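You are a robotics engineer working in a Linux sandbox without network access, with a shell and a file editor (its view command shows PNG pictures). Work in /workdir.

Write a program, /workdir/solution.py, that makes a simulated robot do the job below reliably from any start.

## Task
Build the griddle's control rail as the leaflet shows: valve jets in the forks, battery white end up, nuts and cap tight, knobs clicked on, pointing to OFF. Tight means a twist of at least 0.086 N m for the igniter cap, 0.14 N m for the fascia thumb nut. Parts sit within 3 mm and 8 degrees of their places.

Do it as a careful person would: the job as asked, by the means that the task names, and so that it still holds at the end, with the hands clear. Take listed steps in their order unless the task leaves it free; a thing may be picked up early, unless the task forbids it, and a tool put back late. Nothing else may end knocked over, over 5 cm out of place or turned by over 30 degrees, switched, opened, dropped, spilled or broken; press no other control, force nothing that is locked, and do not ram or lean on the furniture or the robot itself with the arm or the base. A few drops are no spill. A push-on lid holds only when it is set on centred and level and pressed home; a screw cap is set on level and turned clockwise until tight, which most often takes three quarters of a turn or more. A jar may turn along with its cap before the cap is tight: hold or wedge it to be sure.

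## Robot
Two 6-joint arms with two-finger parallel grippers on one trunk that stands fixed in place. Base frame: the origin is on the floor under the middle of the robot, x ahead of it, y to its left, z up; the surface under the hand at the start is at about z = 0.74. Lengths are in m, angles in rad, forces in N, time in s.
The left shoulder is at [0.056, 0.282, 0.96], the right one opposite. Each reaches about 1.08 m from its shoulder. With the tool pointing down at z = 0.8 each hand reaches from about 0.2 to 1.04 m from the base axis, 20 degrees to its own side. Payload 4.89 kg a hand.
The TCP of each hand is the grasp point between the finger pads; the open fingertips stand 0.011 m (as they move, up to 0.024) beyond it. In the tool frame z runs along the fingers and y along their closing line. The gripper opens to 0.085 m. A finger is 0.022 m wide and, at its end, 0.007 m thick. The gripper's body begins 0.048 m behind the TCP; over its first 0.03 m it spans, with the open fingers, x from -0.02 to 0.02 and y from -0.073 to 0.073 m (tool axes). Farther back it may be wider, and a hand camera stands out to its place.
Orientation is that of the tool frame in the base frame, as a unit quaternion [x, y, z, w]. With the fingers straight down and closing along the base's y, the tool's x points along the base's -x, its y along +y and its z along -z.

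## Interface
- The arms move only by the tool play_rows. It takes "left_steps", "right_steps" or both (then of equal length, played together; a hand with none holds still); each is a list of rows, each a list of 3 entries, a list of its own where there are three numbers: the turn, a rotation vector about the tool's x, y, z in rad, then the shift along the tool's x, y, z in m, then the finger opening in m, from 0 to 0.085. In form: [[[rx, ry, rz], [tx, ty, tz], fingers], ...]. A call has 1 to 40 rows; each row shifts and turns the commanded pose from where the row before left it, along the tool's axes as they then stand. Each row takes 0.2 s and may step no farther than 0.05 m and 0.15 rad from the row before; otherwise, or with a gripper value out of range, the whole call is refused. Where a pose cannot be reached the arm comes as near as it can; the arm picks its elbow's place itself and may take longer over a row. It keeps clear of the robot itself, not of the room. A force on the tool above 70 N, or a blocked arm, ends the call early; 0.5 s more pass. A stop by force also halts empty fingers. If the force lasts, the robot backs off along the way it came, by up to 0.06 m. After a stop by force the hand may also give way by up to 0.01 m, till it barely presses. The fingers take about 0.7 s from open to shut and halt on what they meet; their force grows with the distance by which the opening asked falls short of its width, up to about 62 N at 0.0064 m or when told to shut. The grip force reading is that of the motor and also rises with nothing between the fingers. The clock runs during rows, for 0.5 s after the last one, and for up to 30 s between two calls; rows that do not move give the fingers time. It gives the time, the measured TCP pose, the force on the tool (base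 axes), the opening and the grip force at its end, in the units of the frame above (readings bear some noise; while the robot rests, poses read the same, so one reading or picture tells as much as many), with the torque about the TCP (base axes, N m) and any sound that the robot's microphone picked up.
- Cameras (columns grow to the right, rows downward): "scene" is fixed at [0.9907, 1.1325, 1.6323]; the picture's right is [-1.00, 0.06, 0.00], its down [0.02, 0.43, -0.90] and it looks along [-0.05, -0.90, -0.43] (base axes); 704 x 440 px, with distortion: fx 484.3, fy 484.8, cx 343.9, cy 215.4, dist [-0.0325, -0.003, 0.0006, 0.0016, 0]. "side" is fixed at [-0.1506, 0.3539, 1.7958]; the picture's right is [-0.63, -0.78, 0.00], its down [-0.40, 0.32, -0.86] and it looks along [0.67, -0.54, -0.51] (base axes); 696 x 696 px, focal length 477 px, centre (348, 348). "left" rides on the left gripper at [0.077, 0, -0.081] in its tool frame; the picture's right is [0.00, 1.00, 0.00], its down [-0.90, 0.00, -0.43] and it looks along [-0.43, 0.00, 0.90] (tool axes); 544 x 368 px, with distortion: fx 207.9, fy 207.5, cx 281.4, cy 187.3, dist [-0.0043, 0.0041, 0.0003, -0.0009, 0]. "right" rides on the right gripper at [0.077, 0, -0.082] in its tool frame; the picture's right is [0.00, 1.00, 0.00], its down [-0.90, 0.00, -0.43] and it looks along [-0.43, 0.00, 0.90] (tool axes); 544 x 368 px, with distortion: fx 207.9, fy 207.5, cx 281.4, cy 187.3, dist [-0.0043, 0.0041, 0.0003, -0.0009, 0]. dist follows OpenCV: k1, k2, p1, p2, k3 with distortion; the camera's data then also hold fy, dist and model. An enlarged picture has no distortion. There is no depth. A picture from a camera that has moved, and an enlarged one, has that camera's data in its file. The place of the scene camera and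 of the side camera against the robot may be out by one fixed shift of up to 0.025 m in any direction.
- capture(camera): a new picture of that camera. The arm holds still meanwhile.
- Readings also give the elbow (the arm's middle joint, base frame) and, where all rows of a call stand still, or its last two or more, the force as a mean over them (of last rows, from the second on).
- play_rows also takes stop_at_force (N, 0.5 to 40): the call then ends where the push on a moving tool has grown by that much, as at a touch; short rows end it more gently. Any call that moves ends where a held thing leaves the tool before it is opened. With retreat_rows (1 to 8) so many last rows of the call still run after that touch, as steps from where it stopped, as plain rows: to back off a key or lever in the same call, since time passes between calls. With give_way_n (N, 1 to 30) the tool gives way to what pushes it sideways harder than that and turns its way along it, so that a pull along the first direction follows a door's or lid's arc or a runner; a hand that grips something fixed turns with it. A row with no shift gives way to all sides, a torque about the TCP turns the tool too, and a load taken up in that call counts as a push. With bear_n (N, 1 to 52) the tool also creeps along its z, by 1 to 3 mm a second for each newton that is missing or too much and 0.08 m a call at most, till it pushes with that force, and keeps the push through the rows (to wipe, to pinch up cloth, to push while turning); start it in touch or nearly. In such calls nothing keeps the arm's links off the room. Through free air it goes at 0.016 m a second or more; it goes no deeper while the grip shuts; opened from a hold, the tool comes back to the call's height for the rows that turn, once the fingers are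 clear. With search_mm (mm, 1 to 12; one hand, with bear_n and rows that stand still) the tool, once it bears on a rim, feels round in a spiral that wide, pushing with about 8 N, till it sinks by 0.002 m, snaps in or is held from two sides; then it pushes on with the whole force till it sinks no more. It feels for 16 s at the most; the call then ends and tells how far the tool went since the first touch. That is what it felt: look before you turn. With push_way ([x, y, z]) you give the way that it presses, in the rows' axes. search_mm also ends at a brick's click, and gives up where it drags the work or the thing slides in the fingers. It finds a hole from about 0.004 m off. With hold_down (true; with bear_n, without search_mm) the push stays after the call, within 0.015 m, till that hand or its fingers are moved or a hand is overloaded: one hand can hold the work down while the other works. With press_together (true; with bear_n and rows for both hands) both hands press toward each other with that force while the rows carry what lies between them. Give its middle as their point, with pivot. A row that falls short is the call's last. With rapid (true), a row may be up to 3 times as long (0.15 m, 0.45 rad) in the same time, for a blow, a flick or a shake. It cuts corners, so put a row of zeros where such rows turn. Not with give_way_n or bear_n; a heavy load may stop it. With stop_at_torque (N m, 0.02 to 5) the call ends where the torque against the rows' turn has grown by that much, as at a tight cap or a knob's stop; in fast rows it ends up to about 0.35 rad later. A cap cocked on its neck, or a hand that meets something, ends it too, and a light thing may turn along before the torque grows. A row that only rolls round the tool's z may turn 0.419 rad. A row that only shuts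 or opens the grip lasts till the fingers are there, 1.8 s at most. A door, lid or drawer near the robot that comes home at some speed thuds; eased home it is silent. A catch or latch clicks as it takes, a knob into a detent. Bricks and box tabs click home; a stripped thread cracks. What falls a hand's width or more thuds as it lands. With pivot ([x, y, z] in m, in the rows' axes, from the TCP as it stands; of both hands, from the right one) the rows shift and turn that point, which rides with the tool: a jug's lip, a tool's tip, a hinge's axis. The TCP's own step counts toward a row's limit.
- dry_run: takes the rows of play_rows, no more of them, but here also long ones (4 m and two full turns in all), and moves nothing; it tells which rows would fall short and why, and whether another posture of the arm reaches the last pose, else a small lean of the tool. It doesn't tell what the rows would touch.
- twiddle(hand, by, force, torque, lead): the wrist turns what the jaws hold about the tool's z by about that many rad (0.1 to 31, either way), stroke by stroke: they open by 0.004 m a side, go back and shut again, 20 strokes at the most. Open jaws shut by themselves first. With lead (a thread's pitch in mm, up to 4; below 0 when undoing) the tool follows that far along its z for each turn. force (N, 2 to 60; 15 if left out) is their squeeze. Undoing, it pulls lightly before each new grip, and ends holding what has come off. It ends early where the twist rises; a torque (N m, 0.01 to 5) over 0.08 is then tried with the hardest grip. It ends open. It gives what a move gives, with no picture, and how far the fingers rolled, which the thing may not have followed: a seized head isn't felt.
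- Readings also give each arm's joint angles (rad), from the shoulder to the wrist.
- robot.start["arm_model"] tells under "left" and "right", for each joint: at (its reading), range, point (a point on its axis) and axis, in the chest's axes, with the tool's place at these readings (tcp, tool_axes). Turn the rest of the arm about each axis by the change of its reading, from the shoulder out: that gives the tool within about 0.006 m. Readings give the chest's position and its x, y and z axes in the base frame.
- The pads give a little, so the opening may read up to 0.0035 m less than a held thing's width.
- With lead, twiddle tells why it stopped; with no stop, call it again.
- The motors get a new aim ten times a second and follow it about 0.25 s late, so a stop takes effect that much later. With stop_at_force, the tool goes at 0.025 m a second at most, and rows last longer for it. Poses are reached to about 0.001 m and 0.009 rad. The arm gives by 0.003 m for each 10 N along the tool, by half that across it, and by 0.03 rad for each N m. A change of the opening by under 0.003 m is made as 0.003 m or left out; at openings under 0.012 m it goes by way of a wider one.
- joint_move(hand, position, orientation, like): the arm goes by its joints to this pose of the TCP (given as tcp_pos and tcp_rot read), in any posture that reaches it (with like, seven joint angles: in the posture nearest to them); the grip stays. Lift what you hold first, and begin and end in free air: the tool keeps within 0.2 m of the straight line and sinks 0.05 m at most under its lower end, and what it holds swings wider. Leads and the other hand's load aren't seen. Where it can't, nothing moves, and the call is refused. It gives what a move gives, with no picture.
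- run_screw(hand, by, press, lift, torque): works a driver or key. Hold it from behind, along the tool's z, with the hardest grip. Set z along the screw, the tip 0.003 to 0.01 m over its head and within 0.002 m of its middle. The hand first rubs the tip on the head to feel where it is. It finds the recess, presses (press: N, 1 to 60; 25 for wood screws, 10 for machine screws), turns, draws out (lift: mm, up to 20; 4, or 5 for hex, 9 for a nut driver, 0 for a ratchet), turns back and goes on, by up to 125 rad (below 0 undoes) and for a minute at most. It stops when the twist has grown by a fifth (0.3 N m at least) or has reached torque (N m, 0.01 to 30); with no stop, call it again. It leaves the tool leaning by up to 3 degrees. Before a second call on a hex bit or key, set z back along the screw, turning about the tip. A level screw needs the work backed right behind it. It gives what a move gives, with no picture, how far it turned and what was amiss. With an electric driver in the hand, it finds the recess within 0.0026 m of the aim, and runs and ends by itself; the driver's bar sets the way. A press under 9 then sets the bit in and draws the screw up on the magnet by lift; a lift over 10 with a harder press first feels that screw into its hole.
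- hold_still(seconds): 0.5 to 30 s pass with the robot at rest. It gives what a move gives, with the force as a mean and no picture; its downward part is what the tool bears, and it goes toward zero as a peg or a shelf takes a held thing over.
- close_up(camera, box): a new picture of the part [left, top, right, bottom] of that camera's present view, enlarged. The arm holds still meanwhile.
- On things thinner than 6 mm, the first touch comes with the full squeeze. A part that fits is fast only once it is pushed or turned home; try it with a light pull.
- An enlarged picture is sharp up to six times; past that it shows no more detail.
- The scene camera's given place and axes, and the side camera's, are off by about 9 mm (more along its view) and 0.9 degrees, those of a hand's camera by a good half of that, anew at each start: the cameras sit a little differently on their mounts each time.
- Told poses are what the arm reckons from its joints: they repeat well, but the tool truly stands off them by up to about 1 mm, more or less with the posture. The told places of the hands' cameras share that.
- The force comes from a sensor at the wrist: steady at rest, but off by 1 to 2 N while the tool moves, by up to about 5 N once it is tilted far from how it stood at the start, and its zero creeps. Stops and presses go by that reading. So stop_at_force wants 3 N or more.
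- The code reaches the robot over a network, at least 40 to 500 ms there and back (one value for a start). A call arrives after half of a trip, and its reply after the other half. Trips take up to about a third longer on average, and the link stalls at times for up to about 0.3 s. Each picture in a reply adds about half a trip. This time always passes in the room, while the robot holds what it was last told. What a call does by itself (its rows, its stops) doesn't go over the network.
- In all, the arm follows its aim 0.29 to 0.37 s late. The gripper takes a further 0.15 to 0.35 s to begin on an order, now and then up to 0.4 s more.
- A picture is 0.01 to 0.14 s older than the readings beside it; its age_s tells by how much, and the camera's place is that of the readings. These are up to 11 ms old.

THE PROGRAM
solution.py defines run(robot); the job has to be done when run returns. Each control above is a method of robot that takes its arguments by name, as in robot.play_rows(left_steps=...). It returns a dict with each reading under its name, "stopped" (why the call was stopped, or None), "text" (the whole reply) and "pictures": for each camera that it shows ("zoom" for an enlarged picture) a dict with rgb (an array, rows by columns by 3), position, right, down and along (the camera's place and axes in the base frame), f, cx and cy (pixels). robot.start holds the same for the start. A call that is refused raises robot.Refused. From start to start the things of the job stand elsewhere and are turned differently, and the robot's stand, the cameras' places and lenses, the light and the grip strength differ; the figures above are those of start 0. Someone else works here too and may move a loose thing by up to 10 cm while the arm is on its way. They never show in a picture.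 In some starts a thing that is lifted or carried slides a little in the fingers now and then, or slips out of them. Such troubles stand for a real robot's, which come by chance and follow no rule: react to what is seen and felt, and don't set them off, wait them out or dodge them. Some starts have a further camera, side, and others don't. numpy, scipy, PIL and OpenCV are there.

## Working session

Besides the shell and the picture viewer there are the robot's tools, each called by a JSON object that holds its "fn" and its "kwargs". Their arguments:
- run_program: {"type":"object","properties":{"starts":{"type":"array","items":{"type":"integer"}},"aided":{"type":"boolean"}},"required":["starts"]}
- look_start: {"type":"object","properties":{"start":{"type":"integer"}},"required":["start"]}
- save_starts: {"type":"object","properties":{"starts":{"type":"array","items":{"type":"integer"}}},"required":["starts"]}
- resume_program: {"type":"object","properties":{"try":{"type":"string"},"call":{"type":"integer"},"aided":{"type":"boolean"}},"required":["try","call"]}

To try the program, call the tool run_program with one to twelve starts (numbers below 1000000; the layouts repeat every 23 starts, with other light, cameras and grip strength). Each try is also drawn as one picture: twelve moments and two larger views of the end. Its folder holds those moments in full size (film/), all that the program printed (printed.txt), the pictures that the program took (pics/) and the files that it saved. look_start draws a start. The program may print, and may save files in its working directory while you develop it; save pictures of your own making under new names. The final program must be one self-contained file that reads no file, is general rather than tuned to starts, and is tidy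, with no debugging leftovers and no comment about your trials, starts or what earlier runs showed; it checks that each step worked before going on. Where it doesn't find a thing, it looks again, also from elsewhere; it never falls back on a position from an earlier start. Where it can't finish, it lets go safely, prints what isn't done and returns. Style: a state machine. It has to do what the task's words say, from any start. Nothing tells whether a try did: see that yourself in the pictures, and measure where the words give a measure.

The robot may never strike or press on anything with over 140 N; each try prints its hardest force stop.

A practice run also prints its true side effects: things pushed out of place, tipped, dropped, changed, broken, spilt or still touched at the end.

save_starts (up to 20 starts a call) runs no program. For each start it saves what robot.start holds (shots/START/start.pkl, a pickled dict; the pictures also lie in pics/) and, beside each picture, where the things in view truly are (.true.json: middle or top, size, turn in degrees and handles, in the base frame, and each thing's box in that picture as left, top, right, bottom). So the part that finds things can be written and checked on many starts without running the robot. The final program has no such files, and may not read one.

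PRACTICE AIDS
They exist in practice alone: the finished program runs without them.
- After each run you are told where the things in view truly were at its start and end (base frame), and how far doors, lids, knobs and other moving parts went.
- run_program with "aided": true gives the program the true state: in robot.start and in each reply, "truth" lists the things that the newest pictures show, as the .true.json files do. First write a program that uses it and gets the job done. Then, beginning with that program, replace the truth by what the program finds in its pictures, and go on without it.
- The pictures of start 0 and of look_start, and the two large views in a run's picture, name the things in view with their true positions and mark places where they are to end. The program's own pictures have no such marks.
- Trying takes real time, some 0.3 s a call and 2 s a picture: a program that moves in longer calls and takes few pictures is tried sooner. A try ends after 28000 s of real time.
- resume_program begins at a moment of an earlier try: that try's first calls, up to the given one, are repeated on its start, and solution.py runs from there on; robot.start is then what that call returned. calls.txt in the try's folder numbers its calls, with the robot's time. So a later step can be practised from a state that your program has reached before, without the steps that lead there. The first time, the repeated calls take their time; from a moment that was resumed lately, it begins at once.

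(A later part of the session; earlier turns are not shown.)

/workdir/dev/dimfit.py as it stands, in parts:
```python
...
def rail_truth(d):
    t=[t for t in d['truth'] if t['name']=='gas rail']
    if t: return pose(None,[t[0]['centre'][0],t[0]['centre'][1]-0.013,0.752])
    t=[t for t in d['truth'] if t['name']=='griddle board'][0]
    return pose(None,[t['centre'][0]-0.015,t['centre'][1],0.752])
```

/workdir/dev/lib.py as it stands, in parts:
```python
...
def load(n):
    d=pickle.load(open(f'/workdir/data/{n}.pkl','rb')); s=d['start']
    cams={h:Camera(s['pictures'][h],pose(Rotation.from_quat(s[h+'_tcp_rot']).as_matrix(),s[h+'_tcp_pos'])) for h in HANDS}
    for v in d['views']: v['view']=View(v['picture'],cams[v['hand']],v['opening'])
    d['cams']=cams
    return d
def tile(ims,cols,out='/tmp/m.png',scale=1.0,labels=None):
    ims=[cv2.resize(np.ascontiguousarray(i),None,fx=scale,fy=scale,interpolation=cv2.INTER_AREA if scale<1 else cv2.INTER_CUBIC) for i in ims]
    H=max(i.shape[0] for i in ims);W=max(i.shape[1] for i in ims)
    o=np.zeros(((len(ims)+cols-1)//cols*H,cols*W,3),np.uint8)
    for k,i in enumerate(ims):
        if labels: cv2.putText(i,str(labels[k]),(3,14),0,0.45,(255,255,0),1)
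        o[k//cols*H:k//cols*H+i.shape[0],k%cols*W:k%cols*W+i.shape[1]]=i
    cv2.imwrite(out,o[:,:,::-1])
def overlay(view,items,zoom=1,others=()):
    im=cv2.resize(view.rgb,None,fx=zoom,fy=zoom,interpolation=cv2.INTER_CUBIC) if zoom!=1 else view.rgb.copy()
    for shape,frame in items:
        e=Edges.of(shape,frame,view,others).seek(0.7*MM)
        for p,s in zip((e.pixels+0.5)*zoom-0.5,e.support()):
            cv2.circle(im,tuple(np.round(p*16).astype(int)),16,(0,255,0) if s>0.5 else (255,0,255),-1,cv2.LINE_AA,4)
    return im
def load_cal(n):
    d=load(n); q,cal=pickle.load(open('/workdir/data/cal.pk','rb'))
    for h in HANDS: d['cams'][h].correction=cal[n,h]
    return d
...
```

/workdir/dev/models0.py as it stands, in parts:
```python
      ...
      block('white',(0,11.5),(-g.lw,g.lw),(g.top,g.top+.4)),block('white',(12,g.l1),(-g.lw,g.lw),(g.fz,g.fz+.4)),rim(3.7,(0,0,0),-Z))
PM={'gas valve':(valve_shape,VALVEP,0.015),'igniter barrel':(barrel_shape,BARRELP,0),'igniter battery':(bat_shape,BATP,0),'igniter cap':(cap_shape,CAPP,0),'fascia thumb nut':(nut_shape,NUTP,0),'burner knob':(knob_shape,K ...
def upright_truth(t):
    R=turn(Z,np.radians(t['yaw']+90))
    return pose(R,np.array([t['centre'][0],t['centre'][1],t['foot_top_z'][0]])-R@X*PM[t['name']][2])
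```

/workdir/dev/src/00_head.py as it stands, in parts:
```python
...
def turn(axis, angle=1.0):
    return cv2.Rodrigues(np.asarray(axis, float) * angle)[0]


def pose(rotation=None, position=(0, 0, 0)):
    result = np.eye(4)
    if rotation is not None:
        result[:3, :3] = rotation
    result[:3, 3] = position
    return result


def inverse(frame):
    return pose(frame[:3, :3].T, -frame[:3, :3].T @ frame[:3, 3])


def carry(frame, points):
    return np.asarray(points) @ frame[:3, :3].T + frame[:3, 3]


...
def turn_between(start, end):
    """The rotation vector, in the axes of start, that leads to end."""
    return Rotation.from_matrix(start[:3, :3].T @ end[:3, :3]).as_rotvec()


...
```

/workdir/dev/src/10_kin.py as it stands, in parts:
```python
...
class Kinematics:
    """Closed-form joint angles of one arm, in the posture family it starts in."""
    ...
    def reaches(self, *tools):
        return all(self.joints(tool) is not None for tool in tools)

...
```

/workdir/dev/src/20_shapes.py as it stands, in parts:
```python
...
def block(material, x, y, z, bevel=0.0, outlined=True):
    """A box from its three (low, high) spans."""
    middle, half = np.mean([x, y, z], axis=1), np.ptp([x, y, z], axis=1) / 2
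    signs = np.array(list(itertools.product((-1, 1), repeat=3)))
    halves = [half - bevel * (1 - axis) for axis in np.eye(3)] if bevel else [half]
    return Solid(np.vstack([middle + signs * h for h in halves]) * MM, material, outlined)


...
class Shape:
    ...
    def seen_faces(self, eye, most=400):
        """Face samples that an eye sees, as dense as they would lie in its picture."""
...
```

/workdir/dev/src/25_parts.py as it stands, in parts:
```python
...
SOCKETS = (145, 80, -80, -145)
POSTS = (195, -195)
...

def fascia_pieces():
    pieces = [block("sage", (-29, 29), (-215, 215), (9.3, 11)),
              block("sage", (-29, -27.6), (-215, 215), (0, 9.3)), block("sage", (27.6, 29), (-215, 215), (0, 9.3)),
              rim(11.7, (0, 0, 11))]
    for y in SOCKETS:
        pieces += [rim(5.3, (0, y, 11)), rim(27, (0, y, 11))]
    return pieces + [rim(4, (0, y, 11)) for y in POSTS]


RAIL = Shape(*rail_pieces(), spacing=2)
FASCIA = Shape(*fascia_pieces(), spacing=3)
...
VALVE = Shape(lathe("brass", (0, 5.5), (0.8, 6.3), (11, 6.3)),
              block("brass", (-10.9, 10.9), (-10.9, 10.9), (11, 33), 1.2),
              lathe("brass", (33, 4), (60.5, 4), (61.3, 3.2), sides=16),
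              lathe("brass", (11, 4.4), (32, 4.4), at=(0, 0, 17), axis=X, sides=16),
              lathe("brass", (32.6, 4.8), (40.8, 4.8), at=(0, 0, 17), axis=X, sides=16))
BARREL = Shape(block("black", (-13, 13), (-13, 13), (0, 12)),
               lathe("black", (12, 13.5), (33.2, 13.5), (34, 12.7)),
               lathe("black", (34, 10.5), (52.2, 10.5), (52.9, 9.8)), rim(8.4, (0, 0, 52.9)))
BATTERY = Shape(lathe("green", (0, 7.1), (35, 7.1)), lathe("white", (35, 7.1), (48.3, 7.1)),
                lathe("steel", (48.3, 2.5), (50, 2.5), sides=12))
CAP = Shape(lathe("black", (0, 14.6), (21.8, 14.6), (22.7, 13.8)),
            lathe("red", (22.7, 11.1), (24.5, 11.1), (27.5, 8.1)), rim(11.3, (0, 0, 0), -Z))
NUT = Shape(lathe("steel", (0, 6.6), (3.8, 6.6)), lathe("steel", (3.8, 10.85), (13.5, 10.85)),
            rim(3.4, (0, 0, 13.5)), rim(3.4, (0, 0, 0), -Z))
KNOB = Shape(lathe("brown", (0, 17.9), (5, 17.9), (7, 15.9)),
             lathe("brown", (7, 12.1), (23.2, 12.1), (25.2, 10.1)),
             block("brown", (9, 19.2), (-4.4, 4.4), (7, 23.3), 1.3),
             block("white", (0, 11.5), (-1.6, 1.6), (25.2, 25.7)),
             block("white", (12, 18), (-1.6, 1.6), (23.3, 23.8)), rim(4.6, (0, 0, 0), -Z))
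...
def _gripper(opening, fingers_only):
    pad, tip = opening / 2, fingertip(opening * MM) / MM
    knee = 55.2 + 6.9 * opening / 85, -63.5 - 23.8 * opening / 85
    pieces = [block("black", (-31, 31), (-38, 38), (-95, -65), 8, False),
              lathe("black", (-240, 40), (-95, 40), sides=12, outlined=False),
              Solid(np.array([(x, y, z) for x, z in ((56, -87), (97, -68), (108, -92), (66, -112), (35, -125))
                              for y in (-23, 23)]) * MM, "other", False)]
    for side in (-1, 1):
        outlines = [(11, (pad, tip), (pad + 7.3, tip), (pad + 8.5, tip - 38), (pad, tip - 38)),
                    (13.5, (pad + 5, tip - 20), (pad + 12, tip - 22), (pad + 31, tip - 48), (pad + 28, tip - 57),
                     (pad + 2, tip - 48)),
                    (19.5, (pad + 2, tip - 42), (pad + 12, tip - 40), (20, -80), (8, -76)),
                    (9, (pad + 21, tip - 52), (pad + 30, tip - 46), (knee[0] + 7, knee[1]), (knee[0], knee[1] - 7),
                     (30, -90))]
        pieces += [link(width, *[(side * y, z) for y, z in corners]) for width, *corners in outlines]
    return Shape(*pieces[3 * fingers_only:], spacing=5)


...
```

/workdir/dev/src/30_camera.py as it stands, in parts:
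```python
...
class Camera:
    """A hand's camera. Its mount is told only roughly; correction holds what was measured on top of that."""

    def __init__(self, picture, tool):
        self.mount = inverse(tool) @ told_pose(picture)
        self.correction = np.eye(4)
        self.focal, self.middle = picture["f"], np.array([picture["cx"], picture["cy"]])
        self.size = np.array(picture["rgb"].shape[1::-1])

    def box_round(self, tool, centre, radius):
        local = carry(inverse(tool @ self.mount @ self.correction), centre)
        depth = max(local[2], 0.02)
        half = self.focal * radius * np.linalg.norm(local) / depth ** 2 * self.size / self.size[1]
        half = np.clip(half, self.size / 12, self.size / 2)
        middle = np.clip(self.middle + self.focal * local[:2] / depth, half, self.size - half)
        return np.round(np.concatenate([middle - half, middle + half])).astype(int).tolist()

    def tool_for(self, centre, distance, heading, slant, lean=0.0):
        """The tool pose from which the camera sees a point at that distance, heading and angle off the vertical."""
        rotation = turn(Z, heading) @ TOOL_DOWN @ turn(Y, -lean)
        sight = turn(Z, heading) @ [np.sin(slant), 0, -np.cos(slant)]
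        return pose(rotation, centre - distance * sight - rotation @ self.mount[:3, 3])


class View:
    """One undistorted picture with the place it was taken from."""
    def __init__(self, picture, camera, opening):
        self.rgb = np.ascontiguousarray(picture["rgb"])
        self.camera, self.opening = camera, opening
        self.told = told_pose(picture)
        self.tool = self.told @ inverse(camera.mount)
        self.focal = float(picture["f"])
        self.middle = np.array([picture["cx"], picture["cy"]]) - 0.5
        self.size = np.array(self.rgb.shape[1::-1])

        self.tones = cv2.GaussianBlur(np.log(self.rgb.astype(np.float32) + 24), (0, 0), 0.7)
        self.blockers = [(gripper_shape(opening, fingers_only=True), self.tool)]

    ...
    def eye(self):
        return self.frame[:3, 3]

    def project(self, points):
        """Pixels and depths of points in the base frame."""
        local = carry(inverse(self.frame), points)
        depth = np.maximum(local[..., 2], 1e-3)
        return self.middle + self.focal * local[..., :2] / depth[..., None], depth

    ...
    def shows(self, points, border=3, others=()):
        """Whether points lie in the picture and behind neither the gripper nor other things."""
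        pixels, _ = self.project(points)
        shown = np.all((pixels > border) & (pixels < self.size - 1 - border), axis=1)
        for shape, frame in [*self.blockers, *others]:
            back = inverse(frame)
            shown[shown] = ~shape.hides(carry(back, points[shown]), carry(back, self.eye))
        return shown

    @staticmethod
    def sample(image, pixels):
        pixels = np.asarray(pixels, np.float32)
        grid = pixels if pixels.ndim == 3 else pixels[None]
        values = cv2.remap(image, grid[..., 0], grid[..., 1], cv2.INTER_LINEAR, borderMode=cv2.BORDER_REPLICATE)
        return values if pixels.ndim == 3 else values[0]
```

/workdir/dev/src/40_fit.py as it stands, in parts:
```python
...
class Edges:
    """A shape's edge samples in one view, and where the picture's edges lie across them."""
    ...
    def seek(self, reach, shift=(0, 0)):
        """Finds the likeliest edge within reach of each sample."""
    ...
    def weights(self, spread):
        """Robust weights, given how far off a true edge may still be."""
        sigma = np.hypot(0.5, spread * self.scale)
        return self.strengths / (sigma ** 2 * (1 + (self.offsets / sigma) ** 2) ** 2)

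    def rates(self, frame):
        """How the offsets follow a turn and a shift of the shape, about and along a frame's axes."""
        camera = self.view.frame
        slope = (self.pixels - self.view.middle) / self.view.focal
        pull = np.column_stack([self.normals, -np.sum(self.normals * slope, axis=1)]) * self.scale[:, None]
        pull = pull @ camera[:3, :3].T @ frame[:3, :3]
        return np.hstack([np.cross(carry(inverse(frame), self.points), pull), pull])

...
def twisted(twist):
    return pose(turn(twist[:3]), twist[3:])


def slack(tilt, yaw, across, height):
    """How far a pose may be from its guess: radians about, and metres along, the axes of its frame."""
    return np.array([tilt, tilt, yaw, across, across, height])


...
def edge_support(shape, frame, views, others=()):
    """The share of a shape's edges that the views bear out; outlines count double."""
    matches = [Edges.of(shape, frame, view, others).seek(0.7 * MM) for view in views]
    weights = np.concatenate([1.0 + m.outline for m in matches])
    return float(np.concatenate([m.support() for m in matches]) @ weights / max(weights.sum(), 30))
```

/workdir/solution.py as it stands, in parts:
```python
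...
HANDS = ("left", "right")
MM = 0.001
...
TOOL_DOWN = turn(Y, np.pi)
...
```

```bash
cd /workdir/dev && cat > _b.py <<'E'
from lib import *
import json
for n in range(23):
    s=pickle.load(open(f'/workdir/shots/{n}/start.pkl','rb'))
    T={}
    for f in _g.glob(f'/workdir/shots/{n}/pics/*.true.json') if '_g' in dir() else __import__('glob').glob(f'/workdir/shots/{n}/pics/*.true.json'):
        for t in json.load(open(f))['things']: T[t['name']]=t
    f=T.get('control fascia'); r=T.get('gas rail'); l=T.get('griddle leaflet')
    if not f: print(n,'no fascia'); continue
    res=[]
    for h in HANDS:
        K=Kinematics(s,h); sg=1 if h=='left' else -1
        for off in (0,0.03,0.19):
            best=None
            for lean in range(0,61,5):
                Rm=turn(Z,np.radians(f['yaw']+90))@turn(X,-sg*np.radians(lean))@turn(Z,-sg*np.pi/2)@TOOL_DOWN
                p=np.array([f['centre'][0],f['centre'][1]+sg*off,0.756])-0.019*Rm[:,2]
                if any(K.reaches(pose(Rm@turn(Z,a),p),pose(Rm@turn(Z,a),p+[0,0,.04])) for a in (0,np.pi)): best=lean;break
            res.append(best)
    print(n,f['centre'],f['yaw'],f['tilt'],'rail',r and r['centre'][:2],'leaf',l and (l['centre'][:2],l['yaw']),res)
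E
python3 _b.py
```

```text
0 [0.925, -0.065, 0.757] -90.0 0 rail [0.795, -0.052] leaf None [45, 35, 0, 15, 5, 0]
1 [0.975, -0.015, 0.757] -90.0 0 rail [0.845, -0.002] leaf None [None, None, 35, None, None, 30]
2 [0.925, -0.115, 0.757] -90.0 0 rail None leaf None [None, 50, 10, 5, 0, 0]
3 [0.925, -0.015, 0.757] -90.0 0 rail [0.795, -0.002] leaf None [30, 25, 0, 25, 15, 0]
4 [0.961, -0.076, 0.752] 92.0 12 rail None leaf None [None, None, None, None, None, 0]
5 [0.902, 0.073, 0.757] 92.0 0 rail [0.795, 0.048] leaf None [0, 0, 0, None, None, 0]
6 [0.96, -0.139, 0.752] 90.0 12 rail None leaf None [None, None, None, None, None, 0]
7 [0.925, -0.115, 0.757] -90.0 0 rail [0.795, -0.102] leaf None [None, 50, 10, 5, 0, 0]
8 [0.925, -0.165, 0.757] -90.0 0 rail [0.795, -0.152] leaf None [None, None, 20, 0, 0, 0]
9 [0.975, -0.115, 0.757] -90.0 0 rail None leaf None [None, None, None, 50, 40, 15]
10 [0.925, -0.165, 0.757] -90.0 0 rail [0.795, -0.152] leaf None [None, None, 20, 0, 0, 0]
11 [0.947, -0.022, 0.757] 95.0 0 rail None leaf None [None, None, None, None, None, 0]
12 [0.925, 0.035, 0.757] -90.0 0 rail [0.795, 0.048] leaf None [20, 15, 0, 35, 30, 0]
13 [0.992, 0.031, 0.757] 93.0 0 rail None leaf None [None, None, None, None, None, None]
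14 [0.929, 0.013, 0.757] 84.0 0 rail [0.795, 0.048] leaf None [None, None, 0, None, None, 0]
15 [0.975, -0.065, 0.757] -90.0 0 rail None leaf None [None, None, 45, None, None, 25]
16 [0.923, -0.187, 0.757] -98.0 0 rail [0.795, -0.052] leaf None [None, None, 40, 0, 0, 0]
17 [0.925, -0.115, 0.757] -90.0 0 rail [0.795, -0.102] leaf None [None, 50, 10, 5, 0, 0]
18 [0.975, -0.115, 0.757] -90.0 0 rail [0.845, -0.102] leaf None [None, None, None, 50, 40, 15]
19 [1.011, -0.244, 0.752] -90.0 12 rail [0.845, -0.152] leaf None [None, None, None, None, None, None]
20 [0.972, 0.011, 0.757] 95.0 0 rail None leaf None [None, None, None, None, None, None]
21 [0.975, -0.115, 0.757] -90.0 0 rail [0.845, -0.102] leaf None [None, None, None, 50, 40, 15]
22 [0.975, -0.015, 0.757] -90.0 0 rail [0.845, -0.002] leaf None [None, None, 35, None, None, 30]
```

```bash
cd /workdir/dev && python3 - <<'E'
import re
p='src/25_parts.py'; s=open(p).read()
old=s[s.index('def fascia_pieces'):s.index('RAIL = Shape')]
new='''def fascia_pieces():
    pieces = [block("sage", (-29, 29), (-215, 215), (0, 10.8)), rim(11.4, (0, 0, 10.8))]
    for y in SOCKETS:
        pieces += [rim(5.5, (0, y, 10.8)), rim(28, (0, y, 10.8))]
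    return pieces + [rim(3.5, (0, y, 10.8)) for y in POSTS]


'''
s=s.replace(old,new)
s=s.replace('for y in (-23, 23)]','for y in (-45, 45)]')
open(p,'w').write(s)
E
cat > _c.py <<'E'
from lib import *
from models0 import upright_truth
from dimfit import rail_truth
SH={'gas valve':VALVE,'igniter barrel':BARREL,'igniter battery':BATTERY,'igniter cap':CAP,'fascia thumb nut':NUT,'burner knob':KNOB}
S={m:[] for m in MATERIALS}; fits={}
for n in (0,3,11,14,17,19):
    d=load_cal(n); R=rail_truth(d)
    R=fit(RAIL,R,[v['view'] for v in d['views'] if v['tag']=='calib'])
    fits[n,'rail']=R
    g=np.stack(np.meshgrid(np.arange(-.14,.17,.004),np.arange(-.41,.41,.004),[0]),-1).reshape(-1,3); P=carry(R,g)
    g=np.stack(np.meshgrid(np.arange(-.21,.23,.004),np.arange(-.55,.55,.004),[-.012]),-1).reshape(-1,3); g=g[(g[:,0]<-.16)|(g[:,0]>.19)|(abs(g[:,1])>.43)]; W=carry(R,g)
    gain={}
    for h in HANDS:
        c=np.vstack([w.sample(w.rgb,w.project(P[w.shows(P)])[0]) for w in [v['view'] for v in d['views'] if v['hand']==h and v['tag']=='survey']])
        gain[h]=150/np.median(c.astype(float),0)
    for k,v in enumerate(d['views']):
        w=v['view']; rgb=w.rgb*gain[v['hand']]
        ex=150/np.percentile(rgb[...,1],65); rgb=(rgb*ex).astype(np.float32)
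        t=cv2.GaussianBlur(np.log(rgb+24),(0,0),.7); f=np.dstack([t[...,0]-t[...,1],t[...,2]-t[...,1],t.mean(2)-np.log(174)])
        def add(m,pts):
            pts=pts[w.shows(pts)]
            if len(pts): S[m].append(w.sample(f,w.project(pts[::max(1,len(pts)//300)])[0]))
        if v['tag']=='part':
            add('mat',P); add('wood',W)
            t=v['truth']
            if t['tilt']==0:
                vs=[x['view'] for x in d['views'] if x.get('truth')==t]
                key=(n,tuple(t['centre']))
                if key not in fits: fits[key]=fit(SH[t['name']],upright_truth(t),vs)
                F=fits[key]; sh=SH[t['name']]
                if edge_support(sh,F,[w])>0.55:
                    i=sh.seen_faces(carry(inverse(F),w.eye))
                    for m in set(sh.face_materials[i]): add(MATERIALS[m],carry(F,sh.face_points[i[sh.face_materials[i]==m]]))
pickle.dump(({m:np.vstack(x) for m,x in S.items() if x},fits),open('/workdir/data/colours.pk','wb'))
for m,x in S.items():
    if x:
        x=np.vstack(x); print(m,len(x),*[np.percentile(x[:,k],[5,25,50,75,95]).round(2) for k in range(3)])
E
time python3 _c.py
```

```text
Traceback (most recent call last):
  File "/workdir/dev/_c.py", line 29, in <module>
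    if key not in fits: fits[key]=fit(SH[t['name']],upright_truth(t),vs)
                                                    ~~~~~~~~~~~~~^^^
  File "/workdir/dev/models0.py", line 47, in upright_truth
    R=turn(Z,np.radians(t['yaw']+90))
      ^^^^
NameError: name 'turn' is not defined

real	0m1.650s
user	0m2.827s
sys	0m0.195s
```

```bash
cd /workdir/dev && sed -i '1i from lib import *' models0.py && time python3 _c.py
```

```text
Traceback (most recent call last):
  File "/workdir/dev/_c.py", line 26, in <module>
    if t['tilt']==0:
       ~^^^^^^^^
KeyError: 'tilt'

real	0m2.152s
user	0m3.410s
sys	0m0.151s
```

```bash
cd /workdir/dev && sed -i "s/if t\['tilt'\]==0:/if t.get('tilt')==0 and t['name'] in SH:/" _c.py && time python3 _c.py
```

```text
mat 50289 [-0.01 -0.01 -0.    0.01  0.27] [-0.23 -0.    0.01  0.01  0.02] [-0.96 -0.16 -0.01  0.05  0.16]
wood 30878 [0.14 0.2  0.23 0.25 0.29] [-0.34 -0.31 -0.27 -0.24 -0.16] [-0.87 -0.27 -0.11 -0.02  0.07]
brass 12687 [0.02 0.16 0.25 0.3  0.38] [-0.74 -0.66 -0.58 -0.42 -0.03] [-1.09 -0.89 -0.64 -0.19  0.36]
black 3308 [-0.    0.02  0.04  0.08  0.2 ] [-0.16 -0.04 -0.01  0.    0.02] [-1.94 -1.55 -1.17 -1.   -0.58]
red 808 [1.09 1.16 1.22 1.26 1.31] [-0.1  -0.08 -0.07 -0.06 -0.05] [-1.   -0.68 -0.52 -0.35 -0.21]
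brown 7031 [0.2  0.29 0.33 0.36 0.39] [-0.22 -0.18 -0.15 -0.12 -0.08] [-1.26 -0.97 -0.8  -0.66 -0.42]
green 516 [-0.61 -0.53 -0.35 -0.23 -0.04] [-0.39 -0.37 -0.35 -0.3  -0.21] [-1.33 -0.91 -0.8  -0.71 -0.6 ]
white 1179 [-0.    0.04  0.05  0.08  0.14] [-0.13 -0.07 -0.05 -0.02  0.  ] [-0.26  0.11  0.24  0.33  0.48]
steel 3284 [-0.02  0.02  0.03  0.04  0.12] [-0.13 -0.    0.01  0.01  0.03] [-1.04 -0.34 -0.19 -0.03  0.13]
real	0m10.129s
user	0m15.939s
sys	0m0.231s
```

```bash
cd /workdir/dev && cat > _d.py <<'E'
from lib import *
S,fits=pickle.load(open('/workdir/data/colours.pk','rb'))
rng=np.random.default_rng(0)
def em(x,k):
    mu=x[np.argsort(x[:,2])][(np.arange(k)*2+1)*len(x)//(2*k)].copy(); sg=np.tile(x.std(0),(k,1)); w=np.ones(k)/k
    for it in range(60):
        d2=(((x[:,None]-mu)/sg)**2).sum(2); p=w*(1+d2/5)**-4/sg.prod(1); p/=p.sum(1,keepdims=True)
        u=p*8/(5+d2); w=p.mean(0); mu=(u.T@x)/u.sum(0)[:,None]
        sg=np.sqrt(np.einsum('nk,nkd->kd',u,(x[:,None]-mu)**2)/p.sum(0)[:,None])+1e-3
    return w,mu,sg
for m,k in dict(mat=3,wood=3,brass=4,black=2,red=1,brown=3,green=2,white=2,steel=3).items():
    for w,mu,sg in zip(*em(S[m][rng.permutation(len(S[m]))[:6000]].astype(float),k)): print(m,round(w,2),mu.round(2),sg.round(3))
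d=load_cal(11)
for n in (11,0,14):
  d=load_cal(n)
  t=[t for t in d['truth'] if t['name']=='control fascia'][0]; F=pose(turn(Z,np.radians(t['yaw']+90)),[*t['centre'][:2],.752]); R=fits[n,'rail']
  for v in d['views']:
    if v['tag']!='survey': continue
    w=v['view']; g=np.stack(np.meshgrid(np.arange(-.14,.17,.004),np.arange(-.41,.41,.004),[0]),-1).reshape(-1,3); P=carry(R,g); P=P[w.shows(P)]
    if len(P)<3000: continue
    rgb=w.rgb*(150/np.median(w.sample(w.rgb,w.project(P)[0]),0)); t=np.log(rgb+24).astype(np.float32); f=np.dstack([t[...,0]-t[...,1],t[...,2]-t[...,1],t.mean(2)-np.log(174)])
    o=[]
    for Q in (carry(F,np.array([(x,y,11) for x in(-15,15) for y in (-185,-40,30,185)])*MM),carry(F,np.array([(x,y+s,11) for x in(-10,10) for y in SOCKETS for s in(-8,8)])*MM),carry(R,np.array([(x+s,y,11) for x in(-70,30) for y in (280,355) for s in(-10,10)])*MM)):
        Q=Q[w.shows(Q)]; o.append(np.median(w.sample(f,w.project(Q)[0]),0).round(2) if len(Q) else None)
    print(n,v['hand'],*o)
E
python3 _d.py
```

```text
mat 0.11 [ 0.25 -0.28 -0.69] [0.098 0.194 0.4  ]
mat 0.12 [ 0.  -0.  -0.6] [0.018 0.014 0.353]
mat 0.77 [-0.    0.01  0.01] [0.008 0.007 0.09 ]
wood 0.11 [ 0.28 -0.2  -0.78] [0.239 0.113 0.387]
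wood 0.47 [ 0.24 -0.3  -0.21] [0.016 0.027 0.181]
wood 0.43 [ 0.19 -0.25 -0.04] [0.028 0.025 0.075]
brass 0.18 [ 0.23 -0.49 -0.86] [0.035 0.07  0.158]
brass 0.52 [ 0.3  -0.65 -0.72] [0.045 0.061 0.263]
brass 0.18 [ 0.14 -0.42 -0.16] [0.051 0.175 0.314]
brass 0.12 [ 0.02 -0.1   0.34] [0.02  0.117 0.086]
black 0.77 [ 0.03 -0.01 -1.29] [0.024 0.018 0.415]
black 0.23 [ 0.15 -0.11 -1.14] [0.092 0.062 0.176]
red 1.0 [ 1.21 -0.07 -0.5 ] [0.066 0.015 0.199]
brown 0.19 [ 0.23 -0.09 -0.85] [0.041 0.021 0.359]
brown 0.57 [ 0.36 -0.17 -0.8 ] [0.023 0.023 0.164]
brown 0.24 [ 0.3  -0.13 -0.77] [0.023 0.016 0.244]
green 0.52 [-0.24 -0.35 -0.94] [0.104 0.035 0.191]
green 0.48 [-0.53 -0.34 -0.74] [0.072 0.052 0.066]
white 0.17 [ 0.12 -0.11 -0.08] [0.047 0.032 0.234]
white 0.83 [ 0.05 -0.04  0.26] [0.024 0.024 0.125]
steel 0.06 [ 0.19 -0.22 -0.53] [0.042 0.062 0.283]
steel 0.14 [-0.01  0.02 -0.62] [0.015 0.013 0.413]
steel 0.8 [ 0.03  0.   -0.12] [0.01  0.009 0.17 ]
11 left [-0.03 -0.13  0.23] None [ 0.15 -0.21  0.22]
11 left [-0.03 -0.18  0.18] [ 0.02 -0.07  0.44] [ 0.25 -0.34 -0.02]
11 right [-0.04 -0.19  0.22] [ 0.01 -0.06  0.48] None
11 right [-0.02 -0.2   0.09] [0.02 0.   0.29] None
0 left None None [ 0.15 -0.21  0.19]
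0 left [-0.02 -0.13  0.21] [ 0.04 -0.04  0.41] [ 0.23 -0.31 -0.08]
0 right [-0.02 -0.15  0.22] [ 0.09 -0.08  0.4 ] None
0 right [-0.02 -0.16  0.08] [ 0.11 -0.09  0.26] None
14 left [-0.04 -0.17  0.21] [ 0.04 -0.07  0.49] [ 0.17 -0.26  0.2 ]
14 left [-0.03 -0.17  0.2 ] [ 0.05 -0.07  0.45] None
14 right [-0.03 -0.2   0.21] [ 0.05 -0.08  0.5 ] None
14 right [-0.03 -0.2   0.12] [ 0.05 -0.08  0.41] None
```

```bash
cd /workdir/dev && cat > _e.py <<'E'
from lib import *
from dimfit import rail_truth
import json,glob
for n in (0,3,11,14,17,19):
    d=load(n); R=rail_truth(d)[:3,3]
    for t in d['truth']:
        if 'leaflet' in t['name'] or t['name'] not in ('gas valve','igniter barrel','igniter battery','igniter cap','fascia thumb nut','burner knob','control fascia','gas rail','griddle board'): print(n,t['name'],(t['centre']-R).round(3),t['size'],t.get('yaw'))
ims=[]
for n in (1,4,5,9,13,16,19,20):
    s=pickle.load(open(f'/workdir/shots/{n}/start.pkl','rb')); print(n,s['left_tcp_pos'],s['right_tcp_pos'])
    ims.append(s['pictures']['right' if n not in (5,13,20) else 'left']['rgb'][:260].copy())
tile(ims,2,scale=.9,labels=(1,4,5,9,13,16,19,20))
E
python3 _e.py
```

```text
0 griddle leaflet [ 0.317 -0.008  0.121] [0.42, 0.193, 0.265] -91.0Traceback (most recent call last):
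  File "/workdir/dev/_e.py", line 7, in <module>
    if 'leaflet' in t['name'] or t['name'] not in ('gas valve','igniter barrel','igniter battery','igniter cap','fascia thumb nut','burner knob','control fascia','gas rail','griddle board'): print(n,t['name'],(t['centre']-R).round(3),t['size'],t.get('yaw'))
                                                                                                                                                                                                                                          ~^^^^^^^^
KeyError: 'size'
```

View /tmp/m.png

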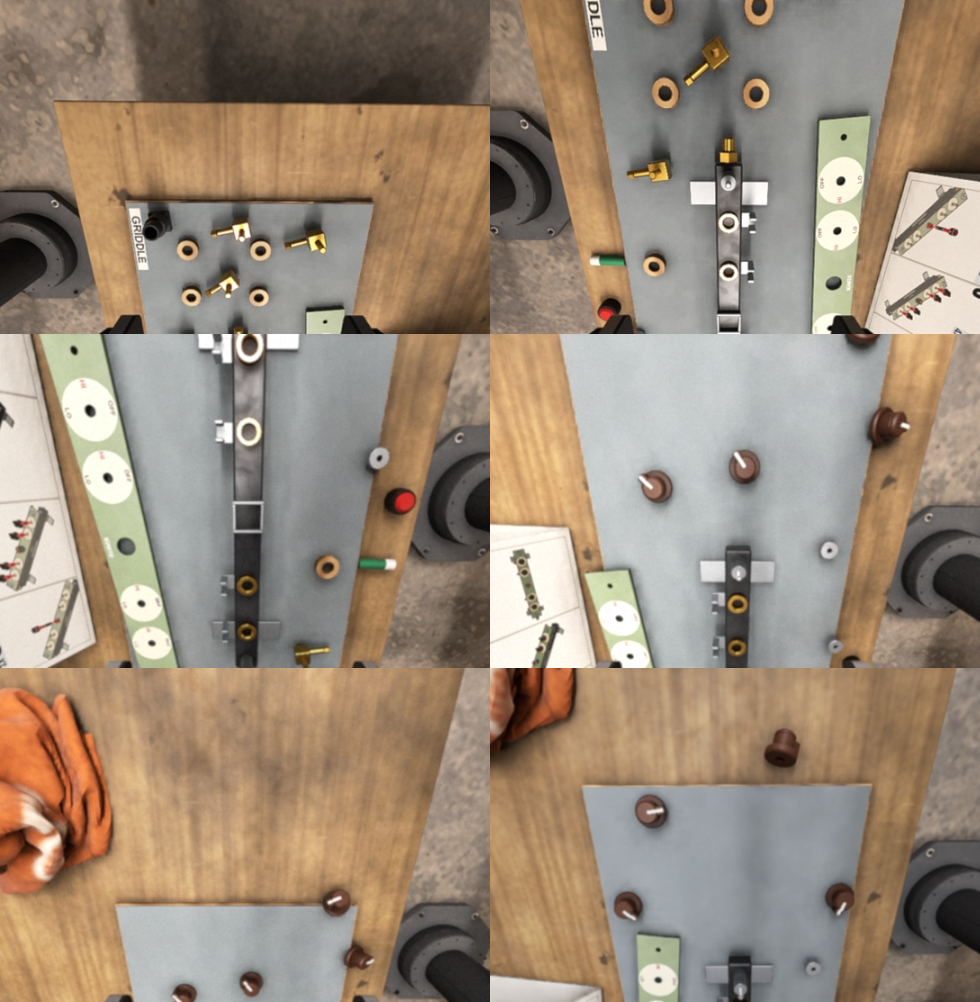

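```bash
cd /workdir/dev && sed -i "s/print(n,t\['name'\],(t\['centre'\]-R).round(3),t\['size'\],t.get('yaw'))/print(n,t['name'],(t.get('centre',R)-R).round(3),t.get('size'),t.get('yaw'))/" _e.py && python3 _e.py
```

```text
0 griddle leaflet [ 0.317 -0.008  0.121] [0.42, 0.193, 0.265] -91.0
0 orange t-shirt [ 0.258 -0.537  0.023] None None
3 orange t-shirt [ 0.258 -0.537  0.023] None None
3 griddle leaflet [ 0.323 -0.075  0.121] [0.42, 0.193, 0.265] -86.0
11 orange t-shirt [ 0.258 -0.537  0.023] None None
14 griddle leaflet [0.339 0.055 0.121] [0.42, 0.193, 0.265] -98.0
14 orange t-shirt [ 0.258 -0.537  0.023] None None
17 griddle leaflet [0.325 0.062 0.121] [0.42, 0.193, 0.265] -95.0
17 orange t-shirt [ 0.258 -0.537  0.023] None None
19 orange t-shirt [ 0.258 -0.537  0.023] None None
19 griddle leaflet [ 0.319 -0.042  0.121] [0.42, 0.193, 0.265] -93.0
1 [0.5006, 0.2526, 1.0764] [0.6246, -0.2221, 1.0866]
4 [0.5856, 0.2497, 1.1037] [0.54, -0.2989, 1.1039]
5 [0.5742, 0.2604, 1.0708] [0.6195, -0.2433, 1.0596]
9 [0.5479, 0.1174, 1.0524] [0.5657, -0.3053, 1.0988]
13 [0.5931, 0.307, 1.0854] [0.5719, -0.2642, 1.0579]
16 [0.6059, 0.18, 1.0836] [0.5334, -0.3008, 1.0819]
19 [0.5279, 0.1875, 1.0218] [0.6072, -0.4043, 1.0573]
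20 [0.6183, 0.3113, 1.0567] [0.5364, -0.1631, 1.0834]
```

View /tmp/m.png

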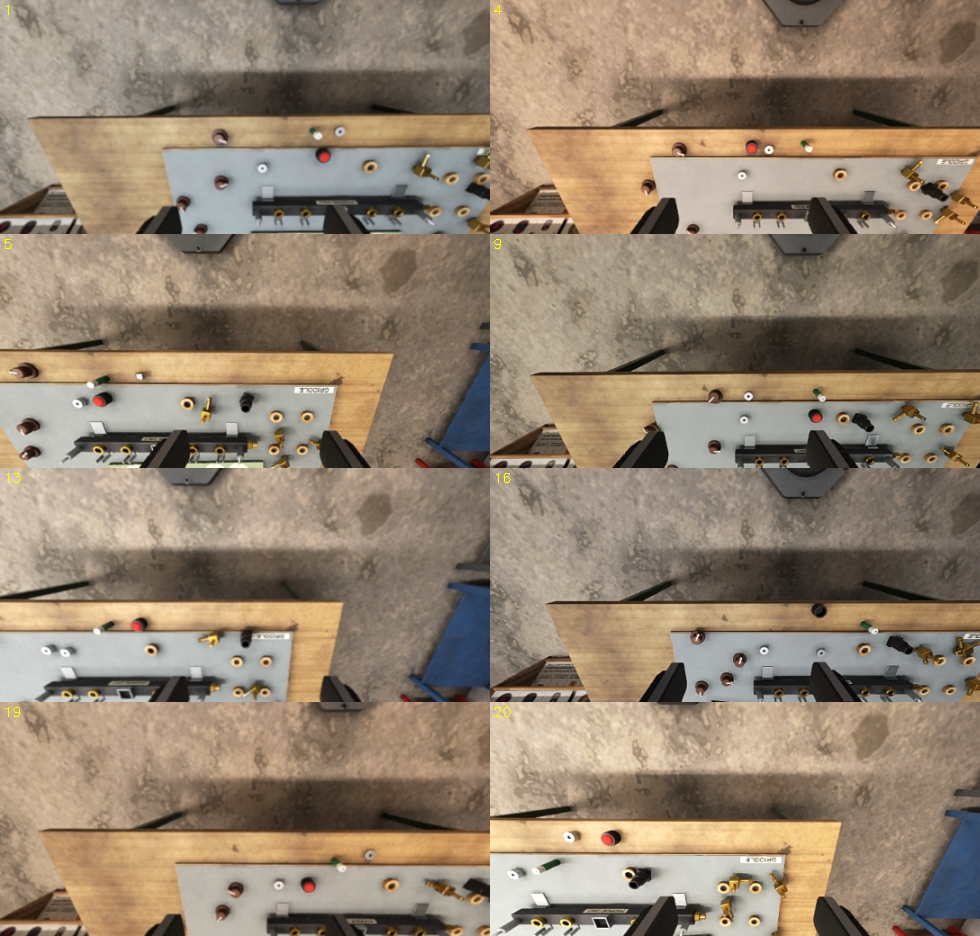

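```bash
cd /workdir/dev
cat > src/15_materials.py <<'E'

# --------------------------------------------------------------------------
# Materials. A colour is (log red/green, log blue/green, log lightness) beside the grey of the board;
# each material has one or more shades, given as a colour and its spread.
# --------------------------------------------------------------------------

SHADES = {
    "mat": [((0, 0, -0.03), (0.025, 0.025, 0.17)), ((0.01, 0, -0.45), (0.03, 0.03, 0.22))],
    "wood": [((0.22, -0.27, -0.1), (0.045, 0.05, 0.2)), ((0.24, -0.27, -0.5), (0.045, 0.05, 0.22))],
    "brass": [((0.28, -0.6, -0.72), (0.06, 0.1, 0.27)), ((0.16, -0.5, -0.1), (0.07, 0.14, 0.27)),
              ((0.03, -0.12, 0.4), (0.035, 0.12, 0.12))],
    "black": [((0.03, -0.02, -1.35), (0.045, 0.04, 0.35))],
    "red": [((1.15, -0.07, -0.5), (0.2, 0.06, 0.3))],
    "brown": [((0.34, -0.16, -0.8), (0.05, 0.035, 0.22)), ((0.22, -0.09, -0.95), (0.05, 0.03, 0.35))],
    "green": [((-0.4, -0.35, -0.82), (0.16, 0.07, 0.22))],
    "white": [((0.05, -0.05, 0.28), (0.045, 0.045, 0.18))],
    "steel": [((0.02, 0, -0.12), (0.03, 0.03, 0.25)), ((0, 0.01, -0.6), (0.03, 0.03, 0.3))],
    "sage": [((-0.03, -0.18, 0.15), (0.04, 0.045, 0.2))],
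    "beech": [((0.2, -0.28, 0.05), (0.06, 0.07, 0.25))],
    "other": [((0.2, -0.2, -0.4), (0.5, 0.4, 0.7))],
}
MATERIALS = list(SHADES)
BLACK_LEVEL, BOARD_GREY = 24, 150


def colours_of(rgb):
    tones = np.log(rgb.astype(np.float32) + BLACK_LEVEL)
    return np.stack([tones[..., 0] - tones[..., 1], tones[..., 2] - tones[..., 1],
                     tones.mean(axis=-1) - np.log(BOARD_GREY + BLACK_LEVEL)], axis=-1).astype(np.float32)


def likeness(colours):
    """The log likelihood of each material, along a new first axis."""
    def density(middle, spread):
        distance = np.sum(((colours - np.float32(middle)) / np.float32(spread)) ** 2, axis=-1)
        return (1 + distance / 5) ** -4 / np.float32(np.prod(spread))
    return np.log([sum(density(*shade) for shade in shades) / len(shades) + 0.05 for shades in SHADES.values()])
E
python3 - <<'E'
p='/workdir/dev/src/30_camera.py'; s=open(p).read()
s=s.replace('''    """A hand's camera. Its mount is told only roughly; correction holds what was measured on top of that."""
''','''    """A hand's camera, with the measured correction of its mount and the gains that undo its colour cast."""
''')
s=s.replace('''        self.correction = np.eye(4)
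''','''        self.correction, self.gains = np.eye(4), np.ones(3)
''')
s=s.replace('''        self.size = np.array(self.rgb.shape[1::-1])

        self.tones = cv2.GaussianBlur(np.log(self.rgb.astype(np.float32) + 24), (0, 0), 0.7)
''','''        self.size = np.array(self.rgb.shape[1::-1])
        self.tones = cv2.GaussianBlur(np.log(self.rgb.astype(np.float32) + BLACK_LEVEL), (0, 0), 0.7)
''')
s=s.replace('''    @staticmethod
    def sample(''','''    def balanced(self):
        """The picture without colour cast, at an even exposure."""
        rgb = (self.rgb * self.camera.gains).astype(np.float32)
        return rgb * (BOARD_GREY / max(np.percentile(rgb[::3, ::3, 1], 65), 1.0))

    def outlines(self, things, zoom=1.0):
        """A mask of the pixels that shapes at their poses cover."""
        mask = np.zeros(np.round(self.size[::-1] * zoom).astype(int), np.uint8)
        for shape, frame in things:
            for solid in shape.solids:
                pixels, depth = self.project(carry(frame, solid.corners))
                if depth.min() > 0.01:
                    corners = np.clip((pixels + 0.5) * zoom - 0.5, -4000, 4000)
                    cv2.fillConvexPoly(mask, cv2.convexHull(np.round(corners * 4).astype(np.int32)), 1, shift=2)
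        return mask

    @staticmethod
    def sample(''')
open(p,'w').write(s)
E
cat > src/45_rail.py <<'E'

# --------------------------------------------------------------------------
# Finding the board and the rail, and measuring the cameras against them
# --------------------------------------------------------------------------

class Plan:
    """A level grid over the bench, on which pictures are laid side by side."""

    def __init__(self, frame, x_span, y_span, pitch):
        self.pitch = pitch
        self.local = np.stack(np.meshgrid(np.arange(*x_span, pitch), np.arange(*y_span, pitch), [0.0],
                                          indexing="ij"), axis=-1)[:, :, 0]
        self.points = carry(frame, self.local)

    def lay(self, view, image, zoom=1.0):
        """An image of the view as it falls on the grid, and the cells that it shows."""
        pixels, _ = view.project(self.points)
        inside = np.all((pixels > 1) & (pixels < view.size - 2), axis=-1)
        hidden = View.sample(cv2.dilate(view.outlines(view.blockers), np.ones((9, 9), np.uint8)), pixels)
        return View.sample(image, (pixels + 0.5) * zoom - 0.5), inside & (hidden == 0)

    def best_fit(self, image, pattern, reach, yaws):
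        """The pose at which a pattern, a function of its own x and y, matches an image on the grid best."""
        half = int(reach / self.pitch)
        x, y = np.mgrid[-half:half + 1, -half:half + 1] * self.pitch
        best = -np.inf, None
        for yaw in yaws:
            kernel = pattern(x * np.cos(yaw) + y * np.sin(yaw), y * np.cos(yaw) - x * np.sin(yaw)).astype(np.float32)
            match = cv2.filter2D(image.astype(np.float32), -1, kernel / np.abs(kernel).sum(),
                                 borderType=cv2.BORDER_CONSTANT)
            if match.max() > best[0]:
                best = float(match.max()), pose(turn(Z, yaw), self.points.reshape(-1, 3)[match.argmax()])
        return best


def within(x, y, spans, margin=0.0):
    (x_low, x_high), (y_low, y_high) = np.array(spans) * MM
    return (x > x_low - margin) & (x < x_high + margin) & (y > y_low - margin) & (y < y_high + margin)


def find_board(views, table):
    """The board is a grey oblong on warmer wood. Returns the rail's rough pose on it, or None."""
    plan = Plan(pose(None, (0, 0, table + BOARD_HEIGHT)), (0.4, 1.25), (-0.9, 0.9), 0.005)
    grey, count = np.zeros((2,) + plan.points.shape[:2])
    for camera in {view.camera for view in views}:
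        laid = [plan.lay(view, colours_of(view.rgb)) for view in views if view.camera is camera]
        lit = np.concatenate([colours[shown & (colours[..., 2] > -0.4)] for colours, shown in laid])
        coolest = np.percentile(lit[:, 0] - lit[:, 1], 10)
        for colours, shown in laid:
            grey += shown * np.clip(1.5 - (colours[..., 0] - colours[..., 1] - coolest) / 0.16, -1, 1)
            count += shown
    match, frame = plan.best_fit(
        grey / np.maximum(count, 1),
        lambda x, y: (2.0 * within(x, y, BOARD_SPAN) - within(x, y, BOARD_SPAN, 0.04) - within(x, y, BOARD_SPAN, -0.04)),
        0.52, np.radians(np.arange(-30, 31, 2)))
    return frame if match > 0.4 else None


def balance(camera, views, rail):
    """Sets a camera's gains so that the board looks neutral."""
    plan = Plan(rail, *np.array(BOARD_SPAN) * 0.9 * MM, 0.005)
    laid = [plan.lay(view, view.rgb) for view in views if view.camera is camera]
    camera.gains = BOARD_GREY / np.median(np.concatenate([rgb[shown] for rgb, shown in laid]), axis=0)


MOUNT_SLACK = slack(0.012, 0.012, 0.005, 0.008)
RAIL_SLACK = slack(0.001, 0.03, 0.02, 0.01)


def calibrate(rail, views, reaches):
    """Refines the rail's pose and the mounts of the views' cameras together. Returns the rail's pose."""
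    cameras = list(dict.fromkeys(view.camera for view in views))
    spreads = np.concatenate([RAIL_SLACK] + [MOUNT_SLACK] * len(cameras))
    for reach in reaches:
        terms = []
        for view, shape in itertools.product(views, (RAIL, BOARD)):
            match = Edges.of(shape, rail, view, [(RAIL, rail)] * (shape is BOARD)).seek(reach * MM)
            columns = np.r_[0:6, 6 + 6 * cameras.index(view.camera) + np.arange(6)]
            terms.append((match, columns, np.hstack([match.rates(rail), -match.rates(view.frame)])))
        so_far = np.concatenate([Rotation.from_matrix(rail[:3, :3]).as_rotvec() * [1, 1, 0], np.zeros(3)] + [
            np.r_[Rotation.from_matrix(c.correction[:3, :3]).as_rotvec(), c.correction[:3, 3]] for c in cameras])
        total = np.zeros(len(spreads))
        for spread in (1.0, 0.6, 0.35):
            matrix, vector = np.diag(spreads ** -2.0), -(so_far + total) / spreads ** 2
            for match, columns, rate in terms:
                weighted = rate.T * EDGE_TRUST * match.weights(spread * reach * MM)
                matrix[np.ix_(columns, columns)] += weighted @ rate
                vector[columns] += weighted @ match.offsets
            change = np.linalg.solve(matrix, vector)
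            total += change
            for match, columns, rate in terms:
                match.offsets = match.offsets - rate @ change[columns]
        rail = rail @ twisted(total[:6])
        for camera, twist in zip(cameras, total[6:].reshape(-1, 6)):
            camera.correction = camera.correction @ twisted(twist)
    return rail
E
cat > _f.py <<'E'
from lib import *
from dimfit import rail_truth
S,fits=pickle.load(open('/workdir/data/colours.pk','rb')); q,cal=pickle.load(open('/workdir/data/cal.pk','rb'))
def tw(a,b): return np.r_[np.degrees(turn_between(a,b)),1000*(b[:3,3]-a[:3,3])].round(2)
for n in (0,3,11,14,17,19):
    d=load(n); sv=[v['view'] for v in d['views'] if v['tag']=='survey']; cv=[v['view'] for v in d['views'] if v['tag']=='calib']
    t=time.time(); R=find_board(sv,0.74); print(n,'rough',tw(fits[n,'rail'],R),round(time.time()-t,1))
    R=calibrate(R,sv,(16,12,9,6,4,3)); print('   survey',tw(fits[n,'rail'],R),round(edge_support(RAIL,R,sv),2),round(edge_support(RAIL,R,cv),2))
    R=calibrate(R,sv+cv,(6,4,3,2,1.5)); R=calibrate(R,cv,(1.2,1,0.8,0.6,0.6)); print('   fine',tw(fits[n,'rail'],R),R[2,3].round(4),round(edge_support(RAIL,R,cv),2),round(time.time()-t,1),*[tw(cal[n,h],d['cams'][h].correction) for h in HANDS])
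E
python3 _f.py
```

```text
0 rough [-0.25 -0.45  0.05 -3.58  5.74 -0.01] 0.2
   survey [-0.25 -0.45 -0.05 -1.1   2.77 -0.52] 0.85 0.38
   fine [-0.2  -0.43 -0.01  0.27 -0.16  0.35] 0.7524 0.7 2.9 [-0.26 -0.11 -0.09  0.03 -0.95 -0.61] [-0.02 -0.13  0.    0.71  0.49 -1.29]
3 rough [ 0.02 -0.2  -0.11 -3.61  6.13 -0.08] 0.2
   survey [ 0.03 -0.19 -0.14 -1.19  3.23 -4.42] 0.83 0.35
   fine [ 0.03 -0.21 -0.06  0.13 -0.13  0.06] 0.7521 0.68 2.6 [ 0.18  0.23 -0.07 -0.41  0.94 -2.08] [ 0.07 -0.2  -0.02  0.37  0.28 -0.61]
11 rough [-0.17  0.08  0.11  0.53 -0.78 -0.33] 0.2
   survey [-0.17  0.08  0.15 -1.36  0.26 -6.81] 0.78 0.41
   fine [-0.15  0.08  0.01 -0.13 -0.12  0.02] 0.7524 0.71 2.6 [ 0.16  0.02  0.09 -0.02  0.55 -0.02] [ 0.15 -0.19  0.11  0.46  0.76 -0.7 ]
14 rough [ -0.39   0.06  -0.01  -0.73 -10.91  -0.76] 0.2
   survey [-0.39  0.06 -0.04 -0.11 -1.84  1.34] 0.77 0.39
   fine [-0.41  0.09 -0.1   0.21 -0.32 -1.07] 0.7517 0.7 2.6 [ 0.76  0.1   0.04  0.15 -0.8   1.93] [ 0.08 -0.21  0.12  0.55  0.25 -0.42]
17 rough [-0.1  -0.17 -0.16 -3.58  0.46 -0.18] 0.2
   survey [-0.09 -0.17 -0.19 -1.51 -0.61 -2.54] 0.82 0.41
   fine [-0.12 -0.15 -0.05  0.13 -0.11  0.11] 0.7523 0.68 2.7 [-0.25  0.18 -0.01 -0.25 -0.77 -0.45] [ 0.15 -0.15 -0.12  0.32  0.79 -1.06]
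19 rough [-0.08 -0.25  0.02 -4.85  3.64  0.36] 0.2
   survey [-0.09 -0.25 -0.04  0.84  0.21 -3.36] 0.81 0.45
   fine [-0.08 -0.22 -0.03  0.02 -0.1   0.18] 0.7518 0.73 2.4 [ 0.11  0.03  0.04 -0.21  0.43 -0.39] [ 0.2  -0.19  0.08  0.62  0.87 -0.92]
```

```bash
cd /workdir/dev && cat > _f.py <<'E'
from lib import *
def tw(a,b): return np.r_[np.degrees(turn_between(a,b)),1000*(b[:3,3]-a[:3,3])].round(2)
out={}
for n in (0,3,11,14,17,19):
    d=load(n); sv=[v['view'] for v in d['views'] if v['tag']=='survey']
    R0=calibrate(find_board(sv,0.74),sv,(16,12,9,6,4,3))
    for h in HANDS:
        cv=[v['view'] for v in d['views'] if v['tag']=='calib' and v['hand']==h]; s=[v for v in sv if v.camera is d['cams'][h]]
        R=calibrate(R0,s+cv,(6,4,3,2,1.5)); R=calibrate(R,s+cv,(1.2,1,0.8,0.6,0.6)); balance(d['cams'][h],sv,R)
        res=np.array([tw(R,fit(RAIL,R,[v],slack(1e-4,1e-4,.003,1e-5),(1.5,1,.7)))[3:5] for v in cv])
        print(n,h,(R[:3,3]*1000).round(1),np.degrees(turn_between(np.eye(4),R))[2].round(2),round(edge_support(RAIL,R,cv),2),tw(np.eye(4),d['cams'][h].correction),res.std(0).round(2))
        out[n,h]=(R,d['cams'][h].correction,d['cams'][h].gains)
    if n==14: tile([overlay(v,[(RAIL,R)]) for v in cv[1:5]],2,scale=.9)
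pickle.dump(out,open('/workdir/data/cal2.pk','wb'))
E
python3 _f.py
```

```text
0 left [792.9 -65.3 753.6] -0.42 0.75 [-0.55  0.45  0.87 -1.31  3.31  1.42] [0.16 0.15]
0 right [794.  -66.4 751.8] -0.09 0.75 [-0.06 -0.4  -0.08 -2.17 -1.35  3.18] [0.11 0.08]
3 left [792.8 -17.  752.8] -0.22 0.71 [-0.29  0.15 -0.15  0.34  3.4   4.06] [0.15 0.19]
3 right [793.8 -16.  751.9] 0.05 0.74 [ 0.42  0.12  0.37 -4.21  1.64 -7.36] [0.22 0.15]
11 left [793.6 -64.5 753.7] -0.35 0.74 [ -0.09   0.25   0.06   0.05   2.58 -12.93] [0.07 0.14]
11 right [794.  -64.2 751.5] 0.04 0.7 [-0.47  0.37 -0.26 -0.36 -1.48 -0.78] [0.1  0.13]
14 left [796.3  35.5 752.2] 0.07 0.72 [ 0.72  0.08  0.06 -0.84 -5.18 -1.92] [0.14 0.08]
14 right [795.6  35.7 751.5] 0.05 0.7 [ 0.16 -0.1   0.43 -1.96 -3.3   3.04] [0.1  0.13]
17 left [ 792.3 -116.2  752.9] -0.3 0.69 [-0.32  0.16 -0.   -0.2   1.53 -1.87] [0.23 0.18]
17 right [ 794.1 -115.2  752. ] -0.0 0.76 [ 0.23 -0.08 -0.37 -1.56 -0.22  2.87] [0.16 0.21]
19 left [ 845.5 -163.8  752.3] 0.16 0.74 [-0.07 -0.18 -0.04 -0.82  3.5  -6.8 ] [0.11 0.12]
19 right [ 844.9 -163.8  751.4] -0.07 0.71 [ 0.15 -0.6  -0.27  0.34 -3.23  3.54] [0.19 0.11]
```

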